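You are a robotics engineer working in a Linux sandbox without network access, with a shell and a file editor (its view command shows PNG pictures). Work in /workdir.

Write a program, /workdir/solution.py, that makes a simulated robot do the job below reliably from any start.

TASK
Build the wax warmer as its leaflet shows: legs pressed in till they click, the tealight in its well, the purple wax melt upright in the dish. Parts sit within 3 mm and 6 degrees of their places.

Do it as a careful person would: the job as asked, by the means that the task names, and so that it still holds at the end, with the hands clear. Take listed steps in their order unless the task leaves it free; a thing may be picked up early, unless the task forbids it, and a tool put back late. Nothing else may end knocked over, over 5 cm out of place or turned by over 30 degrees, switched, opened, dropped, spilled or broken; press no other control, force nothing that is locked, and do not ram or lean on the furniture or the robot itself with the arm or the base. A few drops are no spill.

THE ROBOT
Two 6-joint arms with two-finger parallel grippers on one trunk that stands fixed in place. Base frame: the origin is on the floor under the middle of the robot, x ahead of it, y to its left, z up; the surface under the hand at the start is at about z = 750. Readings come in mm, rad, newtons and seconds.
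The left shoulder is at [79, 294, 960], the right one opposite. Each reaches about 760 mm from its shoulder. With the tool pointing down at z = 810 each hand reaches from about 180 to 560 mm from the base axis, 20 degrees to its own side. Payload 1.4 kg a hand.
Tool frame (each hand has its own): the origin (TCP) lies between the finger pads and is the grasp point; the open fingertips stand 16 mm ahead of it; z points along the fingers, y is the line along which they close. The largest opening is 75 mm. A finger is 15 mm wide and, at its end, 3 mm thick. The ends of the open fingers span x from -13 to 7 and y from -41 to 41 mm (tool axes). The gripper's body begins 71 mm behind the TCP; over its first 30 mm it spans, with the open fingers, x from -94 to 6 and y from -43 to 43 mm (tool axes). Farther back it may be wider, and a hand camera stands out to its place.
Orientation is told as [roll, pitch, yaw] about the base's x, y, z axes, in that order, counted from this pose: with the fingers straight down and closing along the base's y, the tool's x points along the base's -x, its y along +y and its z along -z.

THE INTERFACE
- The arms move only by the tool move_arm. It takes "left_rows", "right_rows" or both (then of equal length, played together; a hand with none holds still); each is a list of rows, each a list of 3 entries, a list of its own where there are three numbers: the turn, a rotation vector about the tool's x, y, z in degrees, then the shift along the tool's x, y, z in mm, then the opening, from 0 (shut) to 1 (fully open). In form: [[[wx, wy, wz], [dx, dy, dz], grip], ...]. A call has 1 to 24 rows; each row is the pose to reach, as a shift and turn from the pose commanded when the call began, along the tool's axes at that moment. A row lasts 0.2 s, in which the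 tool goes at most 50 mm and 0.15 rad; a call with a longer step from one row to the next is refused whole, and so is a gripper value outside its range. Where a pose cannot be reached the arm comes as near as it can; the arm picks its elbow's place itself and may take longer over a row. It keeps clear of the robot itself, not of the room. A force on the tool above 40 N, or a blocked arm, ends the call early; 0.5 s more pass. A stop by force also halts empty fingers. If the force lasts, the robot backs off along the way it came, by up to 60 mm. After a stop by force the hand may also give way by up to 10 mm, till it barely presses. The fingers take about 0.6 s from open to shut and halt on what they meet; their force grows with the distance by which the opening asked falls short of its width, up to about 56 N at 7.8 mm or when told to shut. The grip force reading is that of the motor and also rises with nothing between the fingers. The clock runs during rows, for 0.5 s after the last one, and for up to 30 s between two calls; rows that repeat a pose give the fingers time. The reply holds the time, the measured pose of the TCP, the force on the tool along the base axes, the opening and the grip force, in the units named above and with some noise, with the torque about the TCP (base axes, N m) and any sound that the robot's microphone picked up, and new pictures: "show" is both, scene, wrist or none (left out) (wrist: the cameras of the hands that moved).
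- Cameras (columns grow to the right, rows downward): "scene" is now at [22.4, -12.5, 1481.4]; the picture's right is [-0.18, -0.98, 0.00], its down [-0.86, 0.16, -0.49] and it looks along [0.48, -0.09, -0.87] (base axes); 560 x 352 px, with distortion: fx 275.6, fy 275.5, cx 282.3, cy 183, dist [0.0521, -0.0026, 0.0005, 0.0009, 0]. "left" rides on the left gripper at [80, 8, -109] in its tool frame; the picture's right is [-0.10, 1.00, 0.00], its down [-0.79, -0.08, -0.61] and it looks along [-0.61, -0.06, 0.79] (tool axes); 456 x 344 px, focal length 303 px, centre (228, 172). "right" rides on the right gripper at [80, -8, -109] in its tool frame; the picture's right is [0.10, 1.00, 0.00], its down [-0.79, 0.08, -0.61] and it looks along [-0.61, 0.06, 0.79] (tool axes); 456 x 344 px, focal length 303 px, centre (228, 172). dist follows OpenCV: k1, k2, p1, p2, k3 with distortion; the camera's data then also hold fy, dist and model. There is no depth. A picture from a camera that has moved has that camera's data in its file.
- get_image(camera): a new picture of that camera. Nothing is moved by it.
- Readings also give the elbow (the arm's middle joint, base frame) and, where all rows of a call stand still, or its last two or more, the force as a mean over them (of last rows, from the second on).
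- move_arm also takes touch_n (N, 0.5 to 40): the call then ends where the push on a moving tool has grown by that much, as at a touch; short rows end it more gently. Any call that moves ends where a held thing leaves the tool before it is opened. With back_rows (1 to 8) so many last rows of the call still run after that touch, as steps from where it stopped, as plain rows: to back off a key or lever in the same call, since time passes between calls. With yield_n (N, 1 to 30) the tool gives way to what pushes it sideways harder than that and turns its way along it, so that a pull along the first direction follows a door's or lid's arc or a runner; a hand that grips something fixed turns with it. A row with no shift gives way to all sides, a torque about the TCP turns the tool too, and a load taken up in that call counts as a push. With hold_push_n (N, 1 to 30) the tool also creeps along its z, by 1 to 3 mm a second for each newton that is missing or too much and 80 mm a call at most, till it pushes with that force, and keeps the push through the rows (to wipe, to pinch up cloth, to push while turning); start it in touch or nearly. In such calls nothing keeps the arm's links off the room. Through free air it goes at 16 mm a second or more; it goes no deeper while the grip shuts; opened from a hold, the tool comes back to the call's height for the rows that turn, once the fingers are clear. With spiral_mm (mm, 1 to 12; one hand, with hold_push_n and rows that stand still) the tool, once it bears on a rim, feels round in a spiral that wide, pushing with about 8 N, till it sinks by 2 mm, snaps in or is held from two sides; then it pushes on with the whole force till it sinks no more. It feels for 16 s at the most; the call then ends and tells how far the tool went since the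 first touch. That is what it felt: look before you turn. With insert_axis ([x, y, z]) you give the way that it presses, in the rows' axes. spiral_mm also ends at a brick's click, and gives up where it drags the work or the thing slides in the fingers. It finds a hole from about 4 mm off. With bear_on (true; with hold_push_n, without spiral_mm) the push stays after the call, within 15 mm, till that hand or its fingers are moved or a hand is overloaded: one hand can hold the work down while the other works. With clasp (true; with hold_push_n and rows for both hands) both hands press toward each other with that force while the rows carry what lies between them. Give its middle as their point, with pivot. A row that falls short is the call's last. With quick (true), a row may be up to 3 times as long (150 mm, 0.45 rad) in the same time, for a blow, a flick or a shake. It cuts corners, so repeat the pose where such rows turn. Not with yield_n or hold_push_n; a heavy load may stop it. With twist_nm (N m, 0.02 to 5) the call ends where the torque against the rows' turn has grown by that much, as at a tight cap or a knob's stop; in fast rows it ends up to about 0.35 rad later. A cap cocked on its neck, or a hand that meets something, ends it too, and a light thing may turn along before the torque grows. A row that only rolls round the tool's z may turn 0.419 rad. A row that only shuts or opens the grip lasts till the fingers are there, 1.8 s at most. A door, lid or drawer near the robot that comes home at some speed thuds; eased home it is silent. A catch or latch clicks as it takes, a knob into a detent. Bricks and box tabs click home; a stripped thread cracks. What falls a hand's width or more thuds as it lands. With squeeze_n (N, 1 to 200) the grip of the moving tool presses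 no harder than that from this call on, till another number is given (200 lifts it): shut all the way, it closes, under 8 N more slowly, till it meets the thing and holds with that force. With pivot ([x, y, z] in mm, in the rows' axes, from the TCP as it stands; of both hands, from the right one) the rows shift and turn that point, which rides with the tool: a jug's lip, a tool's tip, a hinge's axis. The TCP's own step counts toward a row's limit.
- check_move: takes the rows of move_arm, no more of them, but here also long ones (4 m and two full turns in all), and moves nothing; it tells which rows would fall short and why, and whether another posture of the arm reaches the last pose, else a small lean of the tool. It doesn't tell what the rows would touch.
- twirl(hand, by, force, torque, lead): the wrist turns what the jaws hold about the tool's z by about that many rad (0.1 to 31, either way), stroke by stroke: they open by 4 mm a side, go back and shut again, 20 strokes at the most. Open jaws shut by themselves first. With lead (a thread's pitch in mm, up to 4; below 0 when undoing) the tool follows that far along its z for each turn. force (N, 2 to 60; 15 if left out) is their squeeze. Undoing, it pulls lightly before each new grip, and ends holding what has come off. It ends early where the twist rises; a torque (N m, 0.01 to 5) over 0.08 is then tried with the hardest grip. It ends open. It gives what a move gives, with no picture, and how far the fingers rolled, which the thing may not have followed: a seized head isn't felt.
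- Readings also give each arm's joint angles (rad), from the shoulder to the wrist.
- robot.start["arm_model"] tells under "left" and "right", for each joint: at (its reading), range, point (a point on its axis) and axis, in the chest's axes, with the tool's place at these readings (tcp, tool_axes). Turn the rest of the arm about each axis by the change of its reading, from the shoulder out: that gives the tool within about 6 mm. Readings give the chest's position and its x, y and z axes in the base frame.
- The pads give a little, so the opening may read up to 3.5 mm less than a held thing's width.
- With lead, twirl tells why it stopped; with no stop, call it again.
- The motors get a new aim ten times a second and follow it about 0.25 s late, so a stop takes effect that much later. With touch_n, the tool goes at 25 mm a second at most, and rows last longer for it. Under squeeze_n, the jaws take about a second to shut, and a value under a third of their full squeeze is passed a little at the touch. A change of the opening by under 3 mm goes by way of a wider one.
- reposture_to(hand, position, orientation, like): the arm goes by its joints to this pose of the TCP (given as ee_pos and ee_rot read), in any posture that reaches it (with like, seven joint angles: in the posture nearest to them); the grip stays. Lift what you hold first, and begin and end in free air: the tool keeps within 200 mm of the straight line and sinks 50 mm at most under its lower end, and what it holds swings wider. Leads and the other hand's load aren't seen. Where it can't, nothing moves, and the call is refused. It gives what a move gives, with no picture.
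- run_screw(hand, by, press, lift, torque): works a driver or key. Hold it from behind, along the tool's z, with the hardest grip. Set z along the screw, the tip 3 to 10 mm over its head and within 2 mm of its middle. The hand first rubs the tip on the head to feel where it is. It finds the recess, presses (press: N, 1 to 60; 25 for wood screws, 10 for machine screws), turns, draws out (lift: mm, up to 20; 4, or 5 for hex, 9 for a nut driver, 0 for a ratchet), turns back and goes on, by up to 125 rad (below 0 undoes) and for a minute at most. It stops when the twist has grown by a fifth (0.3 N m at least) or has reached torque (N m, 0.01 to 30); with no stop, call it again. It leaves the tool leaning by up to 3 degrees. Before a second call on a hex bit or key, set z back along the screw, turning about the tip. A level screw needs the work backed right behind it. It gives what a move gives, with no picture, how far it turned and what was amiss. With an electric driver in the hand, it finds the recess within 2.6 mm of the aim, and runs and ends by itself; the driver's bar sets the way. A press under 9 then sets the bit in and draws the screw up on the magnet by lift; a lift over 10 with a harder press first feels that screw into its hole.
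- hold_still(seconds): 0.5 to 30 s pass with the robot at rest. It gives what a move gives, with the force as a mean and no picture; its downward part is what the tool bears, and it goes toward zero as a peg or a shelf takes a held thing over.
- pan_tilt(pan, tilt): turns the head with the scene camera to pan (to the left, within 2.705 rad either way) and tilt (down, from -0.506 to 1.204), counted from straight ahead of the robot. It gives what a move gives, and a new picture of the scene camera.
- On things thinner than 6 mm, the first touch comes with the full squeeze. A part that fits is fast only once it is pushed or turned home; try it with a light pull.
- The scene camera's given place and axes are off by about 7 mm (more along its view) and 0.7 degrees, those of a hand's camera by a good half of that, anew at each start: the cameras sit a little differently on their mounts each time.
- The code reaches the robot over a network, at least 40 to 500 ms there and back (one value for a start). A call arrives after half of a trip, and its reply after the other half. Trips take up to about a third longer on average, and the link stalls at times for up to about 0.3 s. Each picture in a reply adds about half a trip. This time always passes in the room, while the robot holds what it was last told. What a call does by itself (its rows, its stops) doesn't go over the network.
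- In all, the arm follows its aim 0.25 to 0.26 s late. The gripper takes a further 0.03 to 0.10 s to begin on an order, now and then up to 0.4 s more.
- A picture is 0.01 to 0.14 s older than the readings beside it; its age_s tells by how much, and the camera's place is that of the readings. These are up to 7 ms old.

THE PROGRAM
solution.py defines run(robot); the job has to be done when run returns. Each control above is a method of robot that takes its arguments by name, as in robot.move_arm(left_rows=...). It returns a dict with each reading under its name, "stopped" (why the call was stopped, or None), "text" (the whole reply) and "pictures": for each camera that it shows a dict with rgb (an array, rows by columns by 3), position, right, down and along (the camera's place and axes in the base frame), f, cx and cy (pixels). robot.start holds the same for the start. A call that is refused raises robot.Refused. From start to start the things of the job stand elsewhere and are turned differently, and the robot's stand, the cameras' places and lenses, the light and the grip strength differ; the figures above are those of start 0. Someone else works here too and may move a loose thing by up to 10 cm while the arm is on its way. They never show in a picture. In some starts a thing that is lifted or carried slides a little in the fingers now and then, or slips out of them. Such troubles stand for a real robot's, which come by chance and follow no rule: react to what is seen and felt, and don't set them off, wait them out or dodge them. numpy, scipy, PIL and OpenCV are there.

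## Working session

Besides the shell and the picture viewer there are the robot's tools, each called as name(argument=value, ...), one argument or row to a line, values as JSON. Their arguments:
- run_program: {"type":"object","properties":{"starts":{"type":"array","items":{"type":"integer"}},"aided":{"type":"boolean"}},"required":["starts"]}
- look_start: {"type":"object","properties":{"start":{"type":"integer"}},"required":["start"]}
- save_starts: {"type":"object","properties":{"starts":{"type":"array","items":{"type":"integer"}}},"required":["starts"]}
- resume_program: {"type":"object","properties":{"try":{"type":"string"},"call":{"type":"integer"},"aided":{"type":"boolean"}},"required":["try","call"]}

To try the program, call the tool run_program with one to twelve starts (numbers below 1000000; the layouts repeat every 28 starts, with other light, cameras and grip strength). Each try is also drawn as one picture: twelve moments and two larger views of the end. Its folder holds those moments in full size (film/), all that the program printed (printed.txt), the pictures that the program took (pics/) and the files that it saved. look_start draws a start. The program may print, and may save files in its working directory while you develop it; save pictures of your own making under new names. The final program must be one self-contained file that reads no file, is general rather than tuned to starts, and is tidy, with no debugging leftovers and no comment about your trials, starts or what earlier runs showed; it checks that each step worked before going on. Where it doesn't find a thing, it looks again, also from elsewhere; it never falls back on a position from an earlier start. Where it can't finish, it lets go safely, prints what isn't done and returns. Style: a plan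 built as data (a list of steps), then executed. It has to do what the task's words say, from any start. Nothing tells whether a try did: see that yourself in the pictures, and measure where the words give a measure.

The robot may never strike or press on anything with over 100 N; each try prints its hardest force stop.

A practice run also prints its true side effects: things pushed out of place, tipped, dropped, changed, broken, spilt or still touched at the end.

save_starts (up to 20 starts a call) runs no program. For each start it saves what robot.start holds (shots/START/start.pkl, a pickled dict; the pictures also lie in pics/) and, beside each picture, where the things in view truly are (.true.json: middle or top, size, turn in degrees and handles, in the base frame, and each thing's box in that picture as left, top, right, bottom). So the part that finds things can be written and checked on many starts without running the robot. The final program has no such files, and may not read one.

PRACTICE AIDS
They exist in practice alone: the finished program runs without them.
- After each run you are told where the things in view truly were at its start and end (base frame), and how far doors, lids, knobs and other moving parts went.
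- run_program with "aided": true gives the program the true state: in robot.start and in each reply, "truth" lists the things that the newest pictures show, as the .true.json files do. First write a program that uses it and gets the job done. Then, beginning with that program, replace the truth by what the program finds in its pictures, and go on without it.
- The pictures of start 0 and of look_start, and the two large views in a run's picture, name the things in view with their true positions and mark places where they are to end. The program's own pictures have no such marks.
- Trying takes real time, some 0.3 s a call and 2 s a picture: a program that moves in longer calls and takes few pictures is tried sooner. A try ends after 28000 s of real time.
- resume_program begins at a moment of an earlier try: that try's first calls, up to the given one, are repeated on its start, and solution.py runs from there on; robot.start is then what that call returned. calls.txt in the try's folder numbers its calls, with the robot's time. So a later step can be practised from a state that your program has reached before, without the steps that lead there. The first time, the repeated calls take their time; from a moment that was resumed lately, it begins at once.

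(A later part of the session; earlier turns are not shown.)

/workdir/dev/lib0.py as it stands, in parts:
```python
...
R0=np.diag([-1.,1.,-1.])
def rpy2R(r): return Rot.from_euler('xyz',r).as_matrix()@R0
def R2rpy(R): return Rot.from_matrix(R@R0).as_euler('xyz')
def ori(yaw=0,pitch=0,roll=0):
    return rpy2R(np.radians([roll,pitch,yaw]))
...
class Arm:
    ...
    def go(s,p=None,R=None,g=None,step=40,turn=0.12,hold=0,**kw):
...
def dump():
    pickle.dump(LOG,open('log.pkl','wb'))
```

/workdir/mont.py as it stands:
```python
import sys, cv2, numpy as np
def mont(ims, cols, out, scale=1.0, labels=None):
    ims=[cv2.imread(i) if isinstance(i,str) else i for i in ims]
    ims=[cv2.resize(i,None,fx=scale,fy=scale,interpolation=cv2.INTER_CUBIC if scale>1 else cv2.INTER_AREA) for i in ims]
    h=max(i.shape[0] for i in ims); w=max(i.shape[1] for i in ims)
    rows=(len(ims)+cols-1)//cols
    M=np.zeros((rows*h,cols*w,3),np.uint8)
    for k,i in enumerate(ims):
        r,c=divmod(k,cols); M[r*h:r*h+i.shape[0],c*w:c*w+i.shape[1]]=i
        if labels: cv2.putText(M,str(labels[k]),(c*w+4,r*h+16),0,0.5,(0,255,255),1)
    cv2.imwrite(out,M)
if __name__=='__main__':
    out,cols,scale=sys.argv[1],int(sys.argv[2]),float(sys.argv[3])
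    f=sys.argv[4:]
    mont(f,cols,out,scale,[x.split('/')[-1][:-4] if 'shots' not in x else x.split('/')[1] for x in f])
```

```bash
cd /workdir; cat > dev/kin.py <<'E'
SG={'left':1.0,'right':-1.0}
def rx(a): c,s=np.cos(a),np.sin(a); return np.array([[1,0,0],[0,c,-s],[0,s,c]])
def ry(a): c,s=np.cos(a),np.sin(a); return np.array([[c,0,s],[0,1,0],[-s,0,c]])
def rz(a): c,s=np.cos(a),np.sin(a); return np.array([[c,-s,0],[s,c,0],[0,0,1]])
LIM=np.array([[-2.583,3.019],[-1.535,2.059],[0.035,3.054],[-1.535,1.535],[0.035,3.106],[-2.059,2.059]])
TCP_W=np.array([44,0,166.3])
def q6(r,side):
    q=r[side+'_joint angles']; return np.array(q[:2]+q[3:])
def chain(side,q):
    s=SG[side]; o=np.array([60,300*s,960.]); Z=rz(-s*q[0])
    p2=o+Z@[20,0,0]; A=Z@ry(q[1]); p3=p2+A@[0,0,264]
    B=A@ry(q[2]-np.pi/2); p4=p3+B@[245,0,60]
    C=B@ry(q[3]-np.pi/2); p5=p4+C@[0,0,-74]
    D=C@rx(s*(q[4]-np.pi/2)); R=D@rz(s*q[5])@R0
    return np.array([o,p2,p3,p4,p5,p5]),np.array([[0,0,-s],Z[:,1],Z[:,1],Z[:,1],s*C[:,0],s*D[:,2]]),p5+R@TCP_W,R
def fk(side,q): return chain(side,q)[2:]
def ik(side,p,R):
    s=SG[side]; W=p-R@TCP_W-[60,300*s,960.]
    psi=np.arctan2(W[1],W[0]); M=rz(-psi)@R@R0
    b=np.arcsin(-M[1,2]); a=np.arctan2(M[0,2],M[2,2]); c=np.arctan2(M[1,0],M[1,1])
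    u=np.hypot(W[0],W[1])-20+74*np.sin(a); v=W[2]+74*np.cos(a)
    l1,l2=264,np.hypot(245,60); cb=(u*u+v*v-l1*l1-l2*l2)/(2*l1*l2)
    if abs(cb)>1: return None
    bend=np.arccos(cb); q2=np.arctan2(u,v)-np.arctan2(l2*np.sin(bend),l1+l2*cb)
    q3=bend+np.arctan2(60,245)
    return np.array([-s*psi,q2,q3,a-q2-q3+np.pi,s*b+np.pi/2,s*c])
def margin(side,p,R):
    q=ik(side,np.array(p,float),R)
    if q is None: return -1
    return min((q-LIM[:,0]).min(),(LIM[:,1]-q).min(),q[2]-0.24)
def head(side,p):
    return np.degrees(np.arctan2(p[1]-300*SG[side],p[0]-60))
E
cat > dev/e2.py <<'E'
def run(robot):
    L=Arm(robot,'left')
    rng=np.random.default_rng(0)
    L.go([450,100,930],ori(-25,-30),hold=2)
    for ax in range(3):
        for d in [1,1,1,1,1,-1,-1,-1,-1,-1,-1,2,2,-4,4]:
            p=L.p.copy(); p[ax]+=d; L.go(p)
    for k in range(25):
        L.go(np.array([450,100,930])+rng.uniform(-25,25,3),ori(-25+rng.uniform(-5,5),-30+rng.uniform(-5,5),rng.uniform(-5,5)),hold=int(k%3)*2)
        if k%5==0: L.go()
    dump()
E
cat dev/lib0.py dev/kin.py dev/e2.py > solution.py
python3 - <<'E'
exec(open('dev/lib0.py').read()); exec(open('dev/kin.py').read())
np.set_printoptions(suppress=True,precision=3,linewidth=200)
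for l in pickle.load(open('runs/004_start0/log.pkl','rb'))[:20:2]:
    s=l['side']; r=l['r']; q=q6(r,s); p,R=fk(s,q)
    print(p-r[s+'_ee_pos'],R2rpy(R)-r[s+'_ee_rot'],ik(s,np.array(r[s+'_ee_pos']),rpy2R(r[s+'_ee_rot']))-q)
E
```

```text
[-0.072 -0.055 -0.407] [-0.001  0.002  0.001] [-0.    -0.002 -0.     0.    -0.001  0.   ]
[-0.28   0.624 -0.258] [ 0.002  0.002 -0.002] [-0.001 -0.001  0.    -0.002  0.    -0.002]
[-0.089 -0.152 -0.418] [0.001 0.001 0.   ] [ 0.001 -0.001 -0.001  0.     0.001  0.001]
[-0.063  0.352 -0.405] [-0. -0. -0.] [ 0.001 -0.001 -0.001  0.002  0.     0.001]
[ 0.157 -0.066 -0.191] [-0.001 -0.    -0.   ] [ 0.    -0.001  0.     0.001  0.001  0.   ]
[ 0.295 -0.507  0.321] [ 0.    -0.001  0.001] [-0.002  0.     0.001 -0.    -0.002 -0.002]
[0.108 0.052 0.348] [ 0.    -0.     0.001] [ 0.    -0.001  0.003 -0.002 -0.001 -0.001]
[ 0.155 -0.334  0.185] [ 0. -0. -0.] [-0.001 -0.     0.002 -0.001 -0.    -0.001]
[-0.333 -0.549 -0.287] [-0.     0.003  0.   ] [ 0.001 -0.002  0.001 -0.002 -0.001  0.002]
[ 0.159 -0.413 -0.066] [-0.     0.    -0.001] [ 0.001 -0.    -0.     0.     0.     0.   ]
```

run_program(
  starts=[0,2],
)

```text
start 0: the program ran to its end; ended at 80 s after 76 calls; force stops 0; side effects: none; picture: runs/005_start0/film.png
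truly, at the start (base frame, mm): warmer base middle [543.0, 8.0, 761.0], turned -145.0 degrees; beeswax tealight middle [374.0, -13.0, 758.0], turned 112.0 degrees; dish ring middle [370.0, 161.0, 768.0], turned -54.0 degrees; warmer dish middle [356.0, -364.0, 763.0], turned -20.0 degrees; wax melt middle [328.0, -123.0, 762.0], turned -17.0 degrees; warmer leg middle [520.0, 250.0, 810.0], turned 82.0 degrees; warmer leg middle [514.0, 201.0, 810.0], turned 82.0 degrees; warmer leg middle [507.0, 151.0, 810.0], turned 82.0 degrees; ring rest middle [370.0, 161.0, 757.0], turned -74.0 degrees; leg block middle [514.0, 201.0, 761.0], turned -98.0 degrees; wax warmer leaflet middle [523.0, -305.0, 883.0], turned -90.0 degrees
truly, at the end (base frame, mm): warmer base middle [543.0, 8.0, 761.0], turned -145.0 degrees; beeswax tealight middle [374.0, -13.0, 758.0], turned 112.0 degrees; dish ring middle [370.0, 161.0, 768.0], turned -54.0 degrees; warmer dish middle [356.0, -364.0, 763.0], turned -20.0 degrees; wax melt middle [328.0, -123.0, 762.0], turned -17.0 degrees; warmer leg middle [520.0, 250.0, 810.0], turned 82.0 degrees; warmer leg middle [514.0, 201.0, 810.0], turned 82.0 degrees; warmer leg middle [507.0, 151.0, 810.0], turned 82.0 degrees; ring rest middle [370.0, 161.0, 757.0], turned -74.0 degrees; leg block middle [514.0, 201.0, 761.0], turned -98.0 degrees; wax warmer leaflet middle [523.0, -305.0, 883.0], turned -90.0 degrees
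-22. ] -> [443.3, 81.7, 929.4] [ -4.7 -33.  -22.1] F [-1.0, 1.0, -1.0] w 74.9 0.0 None 56.3
left cmd [445.2  84.9 909.5] [  1.7 -32.  -24.2] -> [446.2, 84.9, 912.0] [  1.4 -32.1 -24. ] F [0.6, 0.7, -0.6] w 74.9 0.0 None 57.6
left cmd [445.2  84.9 909.5] [  1.7 -32.  -24.2] -> [446.1, 84.6, 911.8] [  1.4 -32.  -24. ] F [0.3, -0.4, 0.0] w 74.9 0.0 None 58.5
left cmd [435.  122.1 923.3] [  4.3 -28.7 -28.9] -> [438.3, 120.5, 922.8] [  4.4 -29.  -28.6] F [0.8, -0.1, -0.1] w 74.9 0.1 None 60.3
left cmd [447.  122.7 930. ] [  5.  -28.8 -25.7] -> [447.4, 121.0, 931.7] [  4.9 -29.2 -26.2] F [0.8, 0.2, 0.0] w 74.9 0.1 None 61.2
left cmd [472.4  98.  942.9] [  2.9 -29.7 -25. ] -> [472.7, 100.1, 944.6] [  3.2 -29.9 -25.2] F [0.2, -0.7, 0.4] w 74.9 0.1 None 62.5
left cmd [445.7 111.7 940.6] [  2.3 -33.9 -20.7] -> [447.9, 110.8, 940.0] [  2.2 -33.7 -20.9] F [0.1, 0.6, 0.2] w 74.9 0.0 None 64.1
left cmd [471.4 123.4 905.7] [  4.6 -25.2 -21.4] -> [471.2, 122.3, 907.1] [  4.4 -25.4 -21.3] F [-1.3, 0.6, -0.6] w 74.9 0.1 None 65.2
left cmd [471.4 123.4 905.7] [  4.6 -25.2 -21.4] -> [471.3, 122.4, 907.1] [  4.4 -25.4 -21.2] F [0.2, 0.4, 0.7] w 74.9 0.0 None 66.1
left cmd [432.4 123.6 949.5] [ -2.7 -30.2 -21.8] -> [434.0, 123.8, 949.1] [ -2.6 -30.2 -21.7] F [0.0, 0.2, -1.6] w 74.9 0.0 None 67.5
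left cmd [465.1 121.2 918.3] [  4.3 -30.6 -24.6] -> [463.6, 122.6, 917.6] [  3.7 -30.5 -24.2] F [-0.9, 0.5, -0.2] w 74.9 0.1 None 69.4
left cmd [427.  111.6 935.7] [ -4.8 -27.8 -29.7] -> [429.0, 111.3, 935.8] [ -4.8 -28.2 -29.7] F [-2.1, 0.0, -0.6] w 74.9 0.1 None 70.5
left cmd [462.9 100.6 951.5] [ -4.3 -26.6 -29.3] -> [461.6, 99.9, 952.8] [ -4.6 -26.7 -29.4] F [-0.3, 0.3, 0.0] w 74.9 0.0 None 72.0
left cmd [442.2  96.5 953.3] [ -2.6 -32.4 -24.4] -> [442.4, 95.9, 953.0] [ -2.7 -32.3 -24.5] F [0.4, 0.5, 0.9] w 74.9 0.1 None 73.8
left cmd [442.2  96.5 953.3] [ -2.6 -32.4 -24.4] -> [442.4, 95.9, 952.9] [ -2.7 -32.3 -24.5] F [0.5, -0.2, -0.1] w 74.9 0.1 None 74.7
left cmd [469.4  86.3 911.2] [  0.5 -29.1 -27.1] -> [467.7, 86.9, 912.1] [  0.4 -29.  -26.8] F [-1.6, 0.4, 0.6] w 74.9 0.1 None 75.8
left cmd [465.5 103.  919.4] [  1.3 -26.8 -25.9] -> [464.2, 100.9, 915.5] [  1.2 -26.6 -26. ] F [0.1, -0.2, 0.5] w 74.9 0.1 None 77.0
left cmd [473.   93.5 932.6] [ -3.5 -26.5 -24.1] -> [472.8, 93.5, 934.1] [ -3.3 -26.7 -24.2] F [-0.3, -0.3, -0.9] w 74.9 0.0 None 78.7
left cmd [445.3 120.5 907.2] [  3.3 -30.8 -21.8] -> [447.0, 121.4, 907.7] [  3.  -30.8 -21.6] F [2.7, -1.1, 0.4] w 74.9 0.2 None 79.8

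start 2: the program ran to its end; ended at 79 s after 76 calls; force stops 0; side effects: none; picture: runs/005_start2/film.png
truly, at the start (base frame, mm): warmer base middle [499.0, -111.0, 761.0], turned -84.0 degrees; beeswax tealight middle [378.0, -421.0, 758.0], turned 140.0 degrees; dish ring middle [379.0, 64.0, 768.0], turned -76.0 degrees; warmer dish middle [342.0, -56.0, 763.0], turned 126.0 degrees; wax melt middle [382.0, -153.0, 762.0], turned -74.0 degrees; warmer leg middle [508.0, 145.0, 810.0], turned 117.0 degrees; warmer leg middle [531.0, 101.0, 810.0], turned 117.0 degrees; warmer leg middle [555.0, 57.0, 810.0], turned 117.0 degrees; ring rest middle [379.0, 64.0, 757.0], turned -96.0 degrees; leg block middle [531.0, 101.0, 761.0], turned -63.0 degrees; wax warmer leaflet middle [544.0, -410.0, 883.0], turned -90.0 degrees; pin block middle [230.0, 470.0, 767.0], turned -90.0 degrees
truly, at the end (base frame, mm): warmer base middle [499.0, -111.0, 761.0], turned -84.0 degrees; beeswax tealight middle [378.0, -421.0, 758.0], turned 140.0 degrees; dish ring middle [379.0, 64.0, 768.0], turned -76.0 degrees; warmer dish middle [342.0, -56.0, 763.0], turned 126.0 degrees; wax melt middle [382.0, -153.0, 762.0], turned -74.0 degrees; warmer leg middle [508.0, 145.0, 810.0], turned 117.0 degrees; warmer leg middle [531.0, 101.0, 810.0], turned 117.0 degrees; warmer leg middle [555.0, 57.0, 810.0], turned 117.0 degrees; leg block middle [531.0, 101.0, 761.0], turned -63.0 degrees; ring rest middle [379.0, 64.0, 757.0], turned -96.0 degrees; wax warmer leaflet middle [544.0, -410.0, 883.0], turned -90.0 degrees; pin block middle [230.0, 470.0, 767.0], turned -90.0 degrees
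22. ] -> [442.2, 82.9, 931.6] [ -4.5 -33.1 -22.1] F [1.7, -0.4, 0.2] w 75.0 0.1 None 55.6
left cmd [445.2  84.9 909.5] [  1.7 -32.  -24.2] -> [445.0, 86.4, 910.9] [  1.4 -32.  -23.9] F [-1.0, 1.2, -0.1] w 75.0 0.1 None 56.8
left cmd [445.2  84.9 909.5] [  1.7 -32.  -24.2] -> [445.1, 86.5, 911.0] [  1.4 -32.  -23.9] F [-1.0, 0.3, 0.5] w 75.0 0.0 None 57.7
left cmd [435.  122.1 923.3] [  4.3 -28.7 -28.9] -> [434.6, 119.7, 919.7] [  4.4 -28.2 -28.7] F [0.1, 0.3, 0.6] w 75.0 0.0 None 59.5
left cmd [447.  122.7 930. ] [  5.  -28.8 -25.7] -> [446.3, 120.2, 931.9] [  4.6 -29.2 -26. ] F [-0.9, 1.2, -0.9] w 75.0 0.0 None 60.3
left cmd [472.4  98.  942.9] [  2.9 -29.7 -25. ] -> [471.5, 98.8, 943.4] [  3.2 -30.1 -25. ] F [-0.9, 0.7, 0.4] w 75.0 0.1 None 61.6
left cmd [445.7 111.7 940.6] [  2.3 -33.9 -20.7] -> [445.6, 110.7, 938.3] [  2.1 -33.7 -20.7] F [1.2, -0.2, 0.2] w 75.0 0.1 None 63.2
left cmd [471.4 123.4 905.7] [  4.6 -25.2 -21.4] -> [469.0, 121.6, 906.4] [  4.3 -25.6 -21.1] F [-0.5, 0.3, -0.2] w 75.0 0.1 None 64.2
left cmd [471.4 123.4 905.7] [  4.6 -25.2 -21.4] -> [468.9, 121.5, 906.6] [  4.3 -25.6 -21.1] F [-0.9, 0.5, 0.1] w 75.0 0.0 None 65.2
left cmd [432.4 123.6 949.5] [ -2.7 -30.2 -21.8] -> [431.9, 123.4, 946.5] [ -2.6 -29.9 -21.7] F [0.4, 0.0, -0.5] w 75.0 0.0 None 66.6
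left cmd [465.1 121.2 918.3] [  4.3 -30.6 -24.6] -> [464.1, 122.7, 917.0] [  3.7 -30.4 -24.1] F [-0.5, 0.1, 0.6] w 75.0 0.1 None 68.4
left cmd [427.  111.6 935.7] [ -4.8 -27.8 -29.7] -> [429.4, 110.1, 934.6] [ -4.8 -28.1 -29.5] F [1.1, -0.2, 1.2] w 75.0 0.1 None 69.5
left cmd [462.9 100.6 951.5] [ -4.3 -26.6 -29.3] -> [462.0, 99.8, 952.2] [ -4.6 -26.7 -29.3] F [-0.9, 0.1, 0.2] w 75.0 0.0 None 70.9
left cmd [442.2  96.5 953.3] [ -2.6 -32.4 -24.4] -> [443.0, 97.4, 952.2] [ -2.7 -32.1 -24.4] F [0.9, -0.9, 0.5] w 75.0 0.1 None 72.7
left cmd [442.2  96.5 953.3] [ -2.6 -32.4 -24.4] -> [443.0, 97.4, 952.2] [ -2.7 -32.1 -24.4] F [1.1, 0.2, -0.1] w 75.0 0.1 None 73.6
left cmd [469.4  86.3 911.2] [  0.5 -29.1 -27.1] -> [468.3, 87.0, 910.9] [  0.2 -28.9 -26.7] F [-1.2, 0.5, -2.1] w 75.0 0.1 None 74.6
left cmd [465.5 103.  919.4] [  1.3 -26.8 -25.9] -> [463.3, 101.7, 914.3] [  1.  -26.1 -25.8] F [-0.4, -0.1, -0.6] w 75.0 0.1 None 75.9
left cmd [473.   93.5 932.6] [ -3.5 -26.5 -24.1] -> [473.4, 92.2, 934.8] [ -3.3 -27.  -24.2] F [0.0, -0.3, 1.0] w 75.0 0.1 None 77.5
left cmd [445.3 120.5 907.2] [  3.3 -30.8 -21.8] -> [447.3, 120.0, 906.5] [  3.3 -30.7 -22. ] F [-0.4, 0.7, -0.4] w 75.0 0.2 None 78.7
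```

```bash
cd /workdir; python3 - <<'E'
exec(open('dev/lib0.py').read()); exec(open('dev/kin.py').read())
np.set_printoptions(suppress=True,precision=1,linewidth=200)
L0=pickle.load(open('runs/005_start0/log.pkl','rb'));L2=pickle.load(open('runs/005_start2/log.pkl','rb'))
prev=None
for k,(l,m) in enumerate(zip(L0,L2)):
    s=l['side']; qc=ik(s,l['p'],l['R'])
    f=lambda l:' '.join('%5.1f'%v for v in 1000*(ik(s,np.array(l['r'][s+'_ee_pos']),rpy2R(l['r'][s+'_ee_rot']))-qc))
    if prev is not None and k<62: print(' '.join('%4.0f'%v for v in 1000*(qc-prev)),'|',f(l),'|',f(m),'|',np.array(l['r'][s+'_ee_pos'])-[450,100,930] if k<46 else '')
    prev=qc
E
```

```text
  -1    3   -5    1   -1   -1 |  -1.2  -5.0   2.7   4.1   3.0   5.4 |   6.6   0.7  -2.5   7.7   8.2   6.2 | [0.  1.4 0.9]
  -1    3   -5    1   -1   -1 |  -0.6  -4.6   4.3   4.1   3.2   5.9 |   7.8  -2.6   2.1   6.5   8.8   7.2 | [0.5 1.4 0.2]
  -1    3   -5    1   -1   -1 |  -0.8  -3.0   1.3   1.3   3.3   4.0 |   5.8  -2.2   0.7   7.4   7.9   5.5 | [2.8 0.9 0.7]
  -1    3   -5    1   -1   -1 |   0.6  -2.9   2.4  -0.7   5.0   5.1 |   4.8  -1.3   1.6   5.6   7.4   4.6 | [3.8 0.5 0.5]
  -1    3   -5    1   -1   -1 |  -0.2  -5.5   6.4  -2.1   4.6   4.4 |   3.1  -2.7   1.0   5.6   6.6   3.1 | [4.3 1.1 0.4]
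   1   -3    5   -1    1    1 |   0.6  -1.9   1.0  -0.4   4.0   3.4 |   2.8  -0.0  -3.6   7.4   5.4   1.0 | [4.  0.3 0.5]
   1   -3    5   -1    1    1 |   0.3   1.3  -3.3   0.8   3.9   3.1 |   1.6   3.4  -7.8   8.2   4.9   0.0 | [3.8 0.  0.5]
   1   -3    5   -1    1    1 |  -1.0   4.3  -2.6   2.0   3.0   2.1 |   2.6   6.6 -11.1   8.2   4.3  -0.8 | [ 2.5  0.7 -1.1]
   1   -3    5   -1    1    1 |  -1.8   7.6  -7.1   3.2   1.6  -0.3 |   1.4  10.0 -15.6   9.4   3.8  -1.9 | [ 2.4  0.5 -1.1]
   1   -3    5   -1    1    1 |  -2.6   8.1  -6.4   4.0   1.6  -0.2 |   1.4  11.5 -14.2   9.5   3.6  -1.8 | [ 1.2  1.  -1.6]
   1   -3    5   -1    1    1 |  -1.7   6.6  -6.4   5.5   4.1   0.7 |   0.4  11.2 -13.6  11.1   3.1  -2.7 | [-0.1  1.1 -1.1]
  -2    7   -9    2   -1   -2 |   0.1   0.7   2.5   2.6   3.0   2.3 |  -1.7   3.5  -4.2   6.3   1.6  -0.2 | [ 0.   0.9 -1.3]
  -2    7   -9    2   -1   -2 |   0.6  -4.2   0.6   2.4   4.0   3.4 |   2.1  -1.9   4.4  -0.9   3.2   2.2 | [2.6 0.5 1.4]
   5  -13   18   -5    2    4 |  -1.3   8.2 -11.7   6.1   1.4  -0.8 |   0.8   5.3  -1.7  -2.0   0.5  -2.4 | [ 0.8  0.  -0.1]
  -5   13  -18    5   -2   -4 |   0.0  -5.6   4.1   0.3   3.7   2.9 |   2.2  -3.8   6.1  -3.5   3.3   2.1 | [2.3 0.9 1. ]
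  -2   -2    2   -1   -1   -2 |   2.1  -4.2   1.4   1.6   4.7   4.6 |   3.9  -2.2   3.4  -2.5   4.1   3.6 | [2.3 1.  1.2]
  -2   -2    2   -1   -1   -2 |   2.0  -2.4  -1.1   2.2   3.7   2.9 |   4.1  -1.5   2.6  -2.3   3.3   5.6 | [2.7 1.7 1.2]
  -2   -2    2   -1   -1   -2 |   3.8  -0.8  -3.3   2.9   6.6   4.4 |   2.4   0.5   0.2  -2.0   2.9   5.0 | [2.9 2.2 1.2]
  -2   -2    2   -1   -1   -2 |   5.4   1.8  -4.7   3.7   7.3   7.6 |   4.1   2.2  -2.2  -1.3   3.8   6.4 | [2.7 2.5 0.5]
  -2   -2    2   -1   -1   -2 |   2.0   2.6  -2.9   2.0   4.6   4.6 |   2.0   3.1  -0.3  -1.2   0.6   4.7 | [ 3.1  4.6 -0.3]
   2    2   -2    1    1    2 |   1.9   2.4  -1.6   3.0   5.5   2.9 |   0.3   1.4   2.0  -1.8  -0.2   3.2 | [ 2.7  4.1 -0.7]
   2    2   -2    1    1    2 |   0.2   0.7   0.7   2.4   4.7   1.4 |  -0.4   0.1   3.3  -1.9  -1.6   0.9 | [ 2.6  3.9 -0.7]
   2    2   -2    1    1    2 |  -1.1  -1.6   2.1   1.2   2.6  -0.6 |  -0.6  -1.5   5.6  -2.5   0.3   0.6 | [ 2.7  3.2 -0.1]
   2    2   -2    1    1    2 |  -1.5  -2.6   4.3   0.0   2.4  -1.0 |  -3.1  -3.8   9.5  -4.2  -3.4  -2.3 | [ 2.5  2.5 -0.3]
   2    2   -2    1    1    2 |  -2.5  -5.1   5.0  -1.3   1.0  -3.6 |  -4.2  -5.5  11.9  -4.9  -4.0  -3.3 | [2.8 1.7 0.6]
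   2    2   -2    1    1    2 |  -2.5  -2.8  -1.0   2.4  -0.0  -3.6 |  -2.1  -5.0   6.1  -2.6  -2.8  -1.6 | [3.4 0.2 1.3]
  -4   -3    5   -1   -2   -4 |   0.1  -0.4  -4.4   1.4   1.3  -1.4 |  -0.7  -3.2   4.3  -4.6  -2.6   0.5 | [3.9 0.8 1.5]
  -5   -3    5   -1   -2   -4 |   3.3   2.0  -6.8   1.6   3.9   3.1 |   0.9  -0.1   0.4  -3.8  -0.8   1.9 | [3.9 1.5 1.3]
   9    7   -9    3    5    8 |  -1.8  -2.2  -0.6   1.4   1.3  -1.3 |  -2.5  -5.8   5.9  -3.6  -3.5  -1.1 | [3.4 0.  1. ]
  -9   -7    9   -3   -5   -8 |   2.9   2.8  -6.3   1.2   4.2   3.7 |   1.8   1.1  -1.5  -3.0  -0.3   4.3 | [3.9 1.7 0.8]
   0   -1   -3    4    0    0 |   2.5   3.2  -2.8  -2.7   4.0   3.3 |   2.1   1.6   1.8  -6.8  -0.2   4.6 | [3.9 1.9 0.8]
   0   -1   -3    4    0    0 |   2.6   3.9   0.0  -4.2   4.5   4.2 |   4.5   1.6   3.2  -5.2   0.4   4.2 | [3.5 2.1 0.7]
   0   -1   -3    4    0    0 |   2.7   5.7   0.7  -2.7   3.4   2.7 |   1.8   2.1   5.9  -6.4   0.5   4.5 | [2.9 2.2 0.6]
   0   -1   -3    4    0    0 |   2.7   5.2   1.4  -1.9   3.9   3.6 |   1.7   3.1   8.6 -10.1   0.4   4.4 | [2.6 2.4 1.5]
   0   -1   -3    4    0    0 |   1.8   5.5   1.9  -2.7   3.4   2.8 |   1.1   4.2   3.6  -4.2   0.1   3.9 | [2.8 2.7 2.3]
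   0    1    3   -4    0    0 |   0.8   5.5  -1.3   0.5   2.9   1.9 |  -0.3   3.4   1.1  -0.9  -0.6   2.7 | [3.1 3.  2.1]
   0    1    3   -4    0    0 |   2.1   4.3  -4.6   5.0   3.6   3.0 |  -0.7   2.6  -0.3   1.3  -0.8   2.3 | [2.8 2.6 2.3]
   0    1    3   -4    0    0 |   2.6   4.0  -6.1   6.9   3.8   3.5 |  -1.9   3.0   1.2  -0.6  -1.4   1.3 | [2.7 2.4 1.8]
   0    1    3   -4    0    0 |   1.4   1.5  -4.0   6.2   3.3   2.4 |  -0.8   1.7  -1.3  -0.7   0.8   3.0 | [2.6 3.  1.2]
   0    1    3   -4    0    0 |   2.2   3.3  -9.2  11.6   4.1   4.0 |  -0.0   1.2  -4.3   2.8   1.2   3.7 | [2.6 2.7 0.7]
   0    1    3   -4    0    0 |   1.8   2.3 -10.6  10.0   4.0   3.6 |  -0.5   0.7  -4.5   3.4   0.9   3.3 | [3.4 2.5 0.7]
   0   -1   -6    8    0    0 |   1.8   2.5  -3.2   1.4   3.5   2.7 |  -0.2   1.9   0.7  -3.1   0.1   1.9 | [3.3 2.5 0.9]
   0   -1   -6    8    0    0 |   2.0   4.7   1.3  -2.3   3.0   3.8 |  -0.6   3.2   5.8  -5.4  -1.2   1.5 | [2.8 2.5 0.8]
   0    3   12  -15    0    0 |   2.6   2.6  -8.5   6.7   3.9   3.4 |  -0.4  -0.2  -3.3   2.1  -0.5   2.5 | [3.4 2.1 0.2]
   0   -3  -12   15    0    0 |   2.3   4.6   2.4  -0.3   3.1   2.4 |  -0.6   3.5   5.1  -3.0  -0.8   2.4 | [2.1 2.8 0.3]
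  48  103  -56    7   54  -32 |  -4.5  -5.8   7.0  -4.9  -6.7   4.6 |   0.2  -4.3   1.1   4.3  -2.3   3.5 | 
   0    0    0    0    0    0 |  -3.8  -6.1   7.4  -5.1  -9.3   3.5 |   0.4  -4.3   0.6   4.9  -2.7   4.6 | 
 -99  -66   -6   69 -131   55 |   3.6   6.5   1.0  -0.5   5.6  -3.5 |   5.0  10.0  -3.6   3.6   7.2  -2.1 | 
  88  114 -208  105   74  -40 |  -0.5  -9.8  12.1 -12.1  -4.0   2.2 |   0.4 -11.7  13.0  -7.1  -1.4   7.4 | 
  -2 -137  348 -245   14  -10 |   2.1  11.1 -11.6   4.4  -6.2   0.9 |  -3.0   7.3  -8.4   5.9  -9.7  -0.1 | 
   0   33 -243  221   71  132 |   1.6  -1.5   2.9  -7.8  -2.8  -6.7 |  -3.0  -7.9   2.8  -2.1  -9.5  -6.3 | 
 -32    7  173 -217  -94  -70 |   5.0   1.3 -12.5   6.7   7.8   3.9 |   1.9  -7.9  -4.6   6.8   2.3   1.2 | 
   0    0    0    0    0    0 |   5.0   1.3 -12.5   6.7   7.8   3.9 |   1.9  -7.8  -4.3   6.4   2.3   1.2 | 
 -52  -95  -35  140  -55 -101 |   4.5  15.8 -11.1   3.1   7.6   3.9 |   2.5   5.9  -3.5   6.5   2.7   2.1 | 
  92   38   79 -171  150  157 |  -2.4   0.1 -12.1   6.6  -3.8  -6.4 |  -4.4  -6.6  -4.2   7.2  -6.3  -2.1 | 
 -85  -50  -47  208 -200 -171 |   2.8  12.0   0.2  -2.7   5.7   2.2 |  -1.4  -0.5   5.5  -1.4   0.7   3.0 | 
  77   14   87 -223   88  150 |  -1.6   0.5  -6.0  -0.1  -4.9  -2.8 |  -1.1  -8.4  -2.7   3.8  -0.5  -2.6 | 
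  31   41   11  -30  103   -5 |  -3.3  -0.9  -8.5   7.5  -5.8  -0.1 |  -4.8  -5.5   2.0   2.7  -5.7   0.4 | 
   0    0    0    0    0    0 |  -2.5   0.3  -9.7   8.6  -5.5   0.6 |  -5.2  -5.4   1.5   3.1  -5.9   0.1 | 
 -64  -71   21  100  -31 -126 |   1.5   9.7  -8.9  -6.5   6.0   6.8 |   7.8  13.5  -5.8   2.0   8.4  10.4 | 
  -5   36  -74   40   37   45 |   2.6  -3.6   0.2  -4.4  -2.8  -4.4 |   3.5  -5.3   1.0  -2.3  -6.9  -1.0 | 
```

```bash
cd /workdir; cat > dev/lib1.py <<'E'
LOG=[]; TXT=[]
def say(*a): TXT.append(' '.join(str(x) for x in a))
def dump():
    pickle.dump(LOG,open('log.pkl','wb')); open('dbg.txt','w').write('\n'.join(TXT))
def rv(w): return Rot.from_rotvec(w).as_matrix()
def logr(R): return Rot.from_matrix(R).as_rotvec()
class Arm:
    def __init__(s,robot,side):
        s.robot=robot; s.side=side; s.last=robot.start; s.g=robot.start[side+'_gripper_width']/75 if robot.start[side+'_finger_force']<3 else 0.0
        s.g=min(1.0,s.g)
        s.p,s.R=s.meas()
        c=robot.start['pictures'].get(side)
        if c:
            s.cp=s.R.T@(c['position']-s.p); s.cR=s.R.T@np.array([c['right'],c['down'],c['along']]).T
    def meas(s): return np.array(s.last[s.side+'_ee_pos'],float), rpy2R(s.last[s.side+'_ee_rot'])
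    def play(s,poses,g=None,**kw):
        g=s.g if g is None else g
        while poses:
            now,poses=poses[:24],poses[24:]
            rows=[[np.degrees(logr(s.R.T@R)).tolist(),(s.R.T@(p-s.p)).tolist(),g] for p,R in now]
            r=s.robot.move_arm(**{s.side+'_rows':rows},**({} if poses else kw))
            s.p,s.R=now[-1]; s.g=g; s.last=r
            extra=[x for x in r['text'].split('\n') if not x.startswith(('left_','right_','chest','head','time','left joints','right joints'))]
            LOG.append(dict(side=s.side,p=s.p,R=s.R,g=g,r=r,kw=kw))
            say(len(LOG),s.side,'cmd',s.p.round(1),np.degrees(R2rpy(s.R)).round(1),'->',r[s.side+'_ee_pos'],np.degrees(r[s.side+'_ee_rot']).round(1),'F',r[s.side+'_force'],'w',r[s.side+'_gripper_width'],r[s.side+'_finger_force'],r['stopped'],r['time_s'],extra)
            if r['stopped'] or 'out of reach' in r['text']:
                s.p,s.R=s.meas(); break
        return r
    def go(s,p=None,R=None,g=None,step=40,turn=0.12,hold=0,**kw):
        p=s.p if p is None else np.array(p,float); R=s.R if R is None else R
        w=logr(s.R.T@R); n=int(max(1,np.ceil(np.linalg.norm(p-s.p)/step),np.ceil(np.linalg.norm(w)/turn)))
        poses=[(s.p+(p-s.p)*k/n,s.R@rv(w*k/n)) for k in range(1,n+1)]
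        return s.play(poses+poses[-1:]*hold,g,**kw)
    def jpath(s,p,R):
        q0=ik(s.side,s.p,s.R); q1=ik(s.side,np.array(p,float),R)
        for n in range(1,80):
            P=[fk(s.side,q0+(q1-q0)*k/n) for k in range(n+1)]
            if all(np.linalg.norm(a[0]-b[0])<42 and np.linalg.norm(logr(a[1].T@b[1]))<0.13 for a,b in zip(P,P[1:])): return P[1:]
    def jgo(s,p,R,g=None,hold=0,**kw):
        P=s.jpath(p,R); return s.play(P+P[-1:]*hold,g,**kw)
    def view(s,target,dist,R,px=(228,80)):
        d=np.array([(px[0]-228)/303,(px[1]-172)/303,1]); d/=np.linalg.norm(d)
        return np.array(target,float)-R@(s.cp+s.cR@d*dist)
def T(r,name): return [t for t in r['truth'] if t['name']==name]
def park(a):
    sg=SG[a.side]; a.jgo([200,520*sg,1020],ori(55*sg,-10))
E
cat > dev/e3.py <<'E'
def run(robot):
    L=Arm(robot,'left'); R=Arm(robot,'right'); st=robot.start
    rng=np.random.default_rng(int(st['left_ee_pos'][0]))
    park(L); park(R)
    r=robot.get_image(camera='scene'); LOG.append(dict(side='scene',r=r))
    base=np.array(T(r,'warmer base')[0]['centre']); ring=np.array(T(r,'dish ring')[0]['centre'])
    for a in (L,R):
        n=0
        for it in range(3000):
            tg=[base,ring][n//4%2]
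            o=ori(head(a.side,tg)+rng.uniform(-35,35),rng.uniform(-40,10),rng.uniform(-15,15))
            p=a.view(tg,rng.uniform(230,330),o,(228+rng.uniform(-40,40),rng.uniform(70,100)))
            if p[2]<895 or margin(a.side,p,o)<0.06 or ik(a.side,p,o)[1]<-0.3 or p[1]<-150 and p[0]>400: continue
            if min(x[0][2] for x in a.jpath(p,o))<890: continue
            a.jgo(p,o,hold=2,show='wrist'); n+=1
            if n==16: break
        a.go(a.p+[-20,0,40]); park(a)
    dump()
E
cat dev/lib0.py dev/kin.py dev/lib1.py dev/e3.py > solution.py
```

```text
(no output)
```

run_program(
  starts=[0,2,8,14],
  aided=true,
)

```text
start 0: the program ran to its end; ended at 92 s after 40 calls; force stops 0; side effects: none; picture: runs/006_start0/film.png
truly, at the start (base frame, mm): warmer base middle [543.0, 8.0, 761.0], turned -145.0 degrees; beeswax tealight middle [374.0, -13.0, 758.0], turned 112.0 degrees; dish ring middle [370.0, 161.0, 768.0], turned -54.0 degrees; warmer dish middle [356.0, -364.0, 763.0], turned -20.0 degrees; wax melt middle [328.0, -123.0, 762.0], turned -17.0 degrees; warmer leg middle [520.0, 250.0, 810.0], turned 82.0 degrees; warmer leg middle [514.0, 201.0, 810.0], turned 82.0 degrees; warmer leg middle [507.0, 151.0, 810.0], turned 82.0 degrees; ring rest middle [370.0, 161.0, 757.0], turned -74.0 degrees; leg block middle [514.0, 201.0, 761.0], turned -98.0 degrees; wax warmer leaflet middle [523.0, -305.0, 883.0], turned -90.0 degrees
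truly, at the end (base frame, mm): warmer base middle [543.0, 8.0, 761.0], turned -145.0 degrees; beeswax tealight middle [374.0, -13.0, 758.0], turned 112.0 degrees; dish ring middle [370.0, 161.0, 768.0], turned -54.0 degrees; warmer dish middle [356.0, -364.0, 763.0], turned -20.0 degrees; wax melt middle [328.0, -123.0, 762.0], turned -17.0 degrees; warmer leg middle [520.0, 250.0, 810.0], turned 82.0 degrees; warmer leg middle [514.0, 201.0, 810.0], turned 82.0 degrees; warmer leg middle [507.0, 151.0, 810.0], turned 82.0 degrees; wick pin middle [229.0, 571.0, 807.0], turned 90.0 degrees; pin block middle [230.0, 570.0, 767.0], turned -90.0 degrees; mould tube middle [262.0, -777.0, 809.0], turned 90.0 degrees; ball mould leaflet middle [439.0, 710.0, 883.0], turned -90.0 degrees; mould tube middle [318.0, -777.0, 809.0], turned 90.0 degrees; tube block middle [290.0, -805.0, 761.0], turned -90.0 degrees; mould tube middle [318.0, -833.0, 809.0], turned 90.0 degrees; thumb nut middle [170.0, -830.0, 758.0], turned 90.0 degrees

start 2: the program ran to its end; ended at 90 s after 39 calls; force stops 0; side effects: none; picture: runs/006_start2/film.png
truly, at the start (base frame, mm): warmer base middle [499.0, -111.0, 761.0], turned -84.0 degrees; beeswax tealight middle [378.0, -421.0, 758.0], turned 140.0 degrees; dish ring middle [379.0, 64.0, 768.0], turned -76.0 degrees; warmer dish middle [342.0, -56.0, 763.0], turned 126.0 degrees; wax melt middle [382.0, -153.0, 762.0], turned -74.0 degrees; warmer leg middle [508.0, 145.0, 810.0], turned 117.0 degrees; warmer leg middle [531.0, 101.0, 810.0], turned 117.0 degrees; warmer leg middle [555.0, 57.0, 810.0], turned 117.0 degrees; ring rest middle [379.0, 64.0, 757.0], turned -96.0 degrees; leg block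 middle [531.0, 101.0, 761.0], turned -63.0 degrees; wax warmer leaflet middle [544.0, -410.0, 883.0], turned -90.0 degrees; pin block middle [230.0, 470.0, 767.0], turned -90.0 degrees
truly, at the end (base frame, mm): warmer base middle [499.0, -111.0, 761.0], turned -84.0 degrees; beeswax tealight middle [378.0, -421.0, 758.0], turned 140.0 degrees; dish ring middle [379.0, 64.0, 768.0], turned -76.0 degrees; warmer dish middle [342.0, -56.0, 763.0], turned 126.0 degrees; wax melt middle [382.0, -153.0, 762.0], turned -74.0 degrees; warmer leg middle [508.0, 145.0, 810.0], turned 117.0 degrees; warmer leg middle [531.0, 101.0, 810.0], turned 117.0 degrees; warmer leg middle [555.0, 57.0, 810.0], turned 117.0 degrees; wick pin middle [229.0, 471.0, 807.0], turned 90.0 degrees; pin block middle [230.0, 470.0, 767.0], turned -90.0 degrees; ball mould leaflet middle [439.0, 610.0, 883.0], turned -90.0 degrees; wax warmer leaflet middle [544.0, -410.0, 883.0], turned -90.0 degrees; mould tube middle [318.0, -877.0, 809.0], turned 90.0 degrees

start 8: the program ran to its end; ended at 96 s after 40 calls; force stops 0; side effects: none; picture: runs/006_start8/film.png
truly, at the start (base frame, mm): warmer base middle [467.0, -116.0, 761.0], turned -14.0 degrees; beeswax tealight middle [317.0, -83.0, 758.0], turned -161.0 degrees; dish ring middle [371.0, 72.0, 768.0], turned -50.0 degrees; warmer dish middle [359.0, -317.0, 763.0], turned 43.0 degrees; wax melt middle [579.0, 13.0, 762.0], turned 113.0 degrees; warmer leg middle [505.0, 165.0, 810.0], turned 92.0 degrees; warmer leg middle [507.0, 115.0, 810.0], turned 92.0 degrees; warmer leg middle [508.0, 65.0, 810.0], turned 92.0 degrees; ring rest middle [371.0, 72.0, 757.0], turned -70.0 degrees; leg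 block middle [507.0, 115.0, 761.0], turned -88.0 degrees; wax warmer leaflet middle [544.0, -410.0, 883.0], turned -90.0 degrees; pin block middle [230.0, 470.0, 767.0], turned -90.0 degrees
truly, at the end (base frame, mm): warmer base middle [467.0, -116.0, 761.0], turned -14.0 degrees; beeswax tealight middle [317.0, -83.0, 758.0], turned -161.0 degrees; dish ring middle [371.0, 72.0, 768.0], turned -50.0 degrees; warmer dish middle [359.0, -317.0, 763.0], turned 43.0 degrees; wax melt middle [579.0, 13.0, 762.0], turned 113.0 degrees; warmer leg middle [505.0, 165.0, 810.0], turned 92.0 degrees; warmer leg middle [507.0, 115.0, 810.0], turned 92.0 degrees; warmer leg middle [508.0, 65.0, 810.0], turned 92.0 degrees; wick pin middle [229.0, 471.0, 807.0], turned 90.0 degrees; pin block middle [230.0, 470.0, 767.0], turned -90.0 degrees; ball mould leaflet middle [438.0, 610.0, 883.0], turned -90.0 degrees; wax warmer leaflet middle [544.0, -410.0, 883.0], turned -90.0 degrees; mould tube middle [318.0, -877.0, 809.0], turned 90.0 degrees

start 14: the program ran to its end; ended at 88 s after 40 calls; force stops 0; side effects: none; picture: runs/006_start14/film.png
truly, at the start (base frame, mm): warmer base middle [437.0, 69.0, 761.0], turned 176.0 degrees; beeswax tealight middle [447.0, -64.0, 758.0], turned -88.0 degrees; dish ring middle [404.0, 251.0, 768.0], turned -40.0 degrees; warmer dish middle [389.0, -144.0, 763.0], turned -166.0 degrees; wax melt middle [396.0, -264.0, 762.0], turned -27.0 degrees; warmer leg middle [602.0, 182.0, 810.0], turned 104.0 degrees; warmer leg middle [615.0, 133.0, 810.0], turned 104.0 degrees; warmer leg middle [627.0, 85.0, 810.0], turned 104.0 degrees; ring rest middle [404.0, 251.0, 757.0], turned -60.0 degrees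; leg block middle [615.0, 133.0, 761.0], turned -76.0 degrees; wax warmer leaflet middle [596.0, -255.0, 883.0], turned -91.0 degrees
truly, at the end (base frame, mm): warmer base middle [437.0, 69.0, 761.0], turned 176.0 degrees; beeswax tealight middle [447.0, -64.0, 758.0], turned -88.0 degrees; dish ring middle [404.0, 251.0, 768.0], turned -40.0 degrees; warmer dish middle [389.0, -144.0, 763.0], turned -166.0 degrees; wax melt middle [396.0, -264.0, 762.0], turned -27.0 degrees; warmer leg middle [602.0, 182.0, 810.0], turned 104.0 degrees; warmer leg middle [615.0, 133.0, 810.0], turned 104.0 degrees; warmer leg middle [627.0, 85.0, 810.0], turned 104.0 degrees; wick pin middle [279.0, 621.0, 807.0], turned 90.0 degrees; clamp ring middle [150.0, 635.0, 767.0], turned 90.0 degrees; pin block middle [280.0, 620.0, 767.0], turned -90.0 degrees; mould tube middle [312.0, -727.0, 809.0], turned 90.0 degrees; mould tube middle [368.0, -727.0, 809.0], turned 90.0 degrees; mould tube middle [312.0, -783.0, 809.0], turned 90.0 degrees; thumb nut middle [220.0, -780.0, 758.0], turned 90.0 degrees; tube block middle [340.0, -755.0, 761.0], turned -90.0 degrees
```

```bash
cd /workdir; cat > dev/ana.py <<'E'
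exec(open('/workdir/dev/lib0.py').read()); exec(open('/workdir/dev/kin.py').read()); exec(open('/workdir/dev/lib1.py').read())
import sys; sys.path.insert(0,'/workdir')
from mont import mont
np.set_printoptions(suppress=True,precision=2,linewidth=200)
def camof(c): return np.array(c['position'],float), np.array([c['right'],c['down'],c['along']]).T
def proj(c,C,R,P):
    X=(np.asarray(P,float)-C)@R; x=X[...,:2]/X[...,2:]
    if 'dist' in c:
        k1,k2,p1,p2,k3=c['dist']; r2=(x**2).sum(-1,keepdims=True); a,b=x[...,:1],x[...,1:]
        x=x*(1+k1*r2+k2*r2**2+k3*r2**3)+np.concatenate([2*p1*a*b+p2*(r2+2*a*a),p1*(r2+2*b*b)+2*p2*a*b],-1)
    return x*[c['f'],c.get('fy',c['f'])]+[c['cx'],c['cy']]
def circ(c,r,n=60):
    a=np.linspace(0,2*np.pi,n,endpoint=False); return np.array(c,float)+r*np.stack([np.cos(a),np.sin(a),0*a],1)
def bgr(c): return np.ascontiguousarray(c['rgb'][...,::-1])
E
python3 - <<'E'
exec(open('dev/ana.py').read())
ims=[]
for s in [0,2,8,14]:
    L=pickle.load(open(f'runs/006_start{s}/log.pkl','rb'))
    print(open(f'runs/006_start{s}/dbg.txt').read().count('out of reach'))
    P=[l for l in L if l['side']!='scene' and l['r'].get('pictures')]
    for l in [P[0],P[5],P[17],P[22]]:
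        c=l['r']['pictures'][l['side']]; im=bgr(c); C,R=camof(c)
        for nm,r in [('warmer base',55),('dish ring',51)]:
            for t in T(l['r'],nm):
                for u in proj(c,C,R,circ(t['centre'][:2]+[772],r)): cv2.circle(im,(int(u[0]),int(u[1])),1,(0,0,255),-1)
        ims.append(im); 
    print({k:v for k,v in c.items() if k not in('rgb','position','right','down','along')})
mont(ims,4,'v/a.png',1)
E
```

```text
1
{'f': 303.3, 'cx': 228.0, 'cy': 172.0, 'age_s': 0.033}
0
{'f': 303.3, 'cx': 228.0, 'cy': 172.0, 'age_s': 0.028}
0
{'f': 303.3, 'cx': 228.0, 'cy': 172.0, 'age_s': 0.028}
0
{'f': 303.3, 'cx': 228.0, 'cy': 172.0, 'age_s': 0.035}
```

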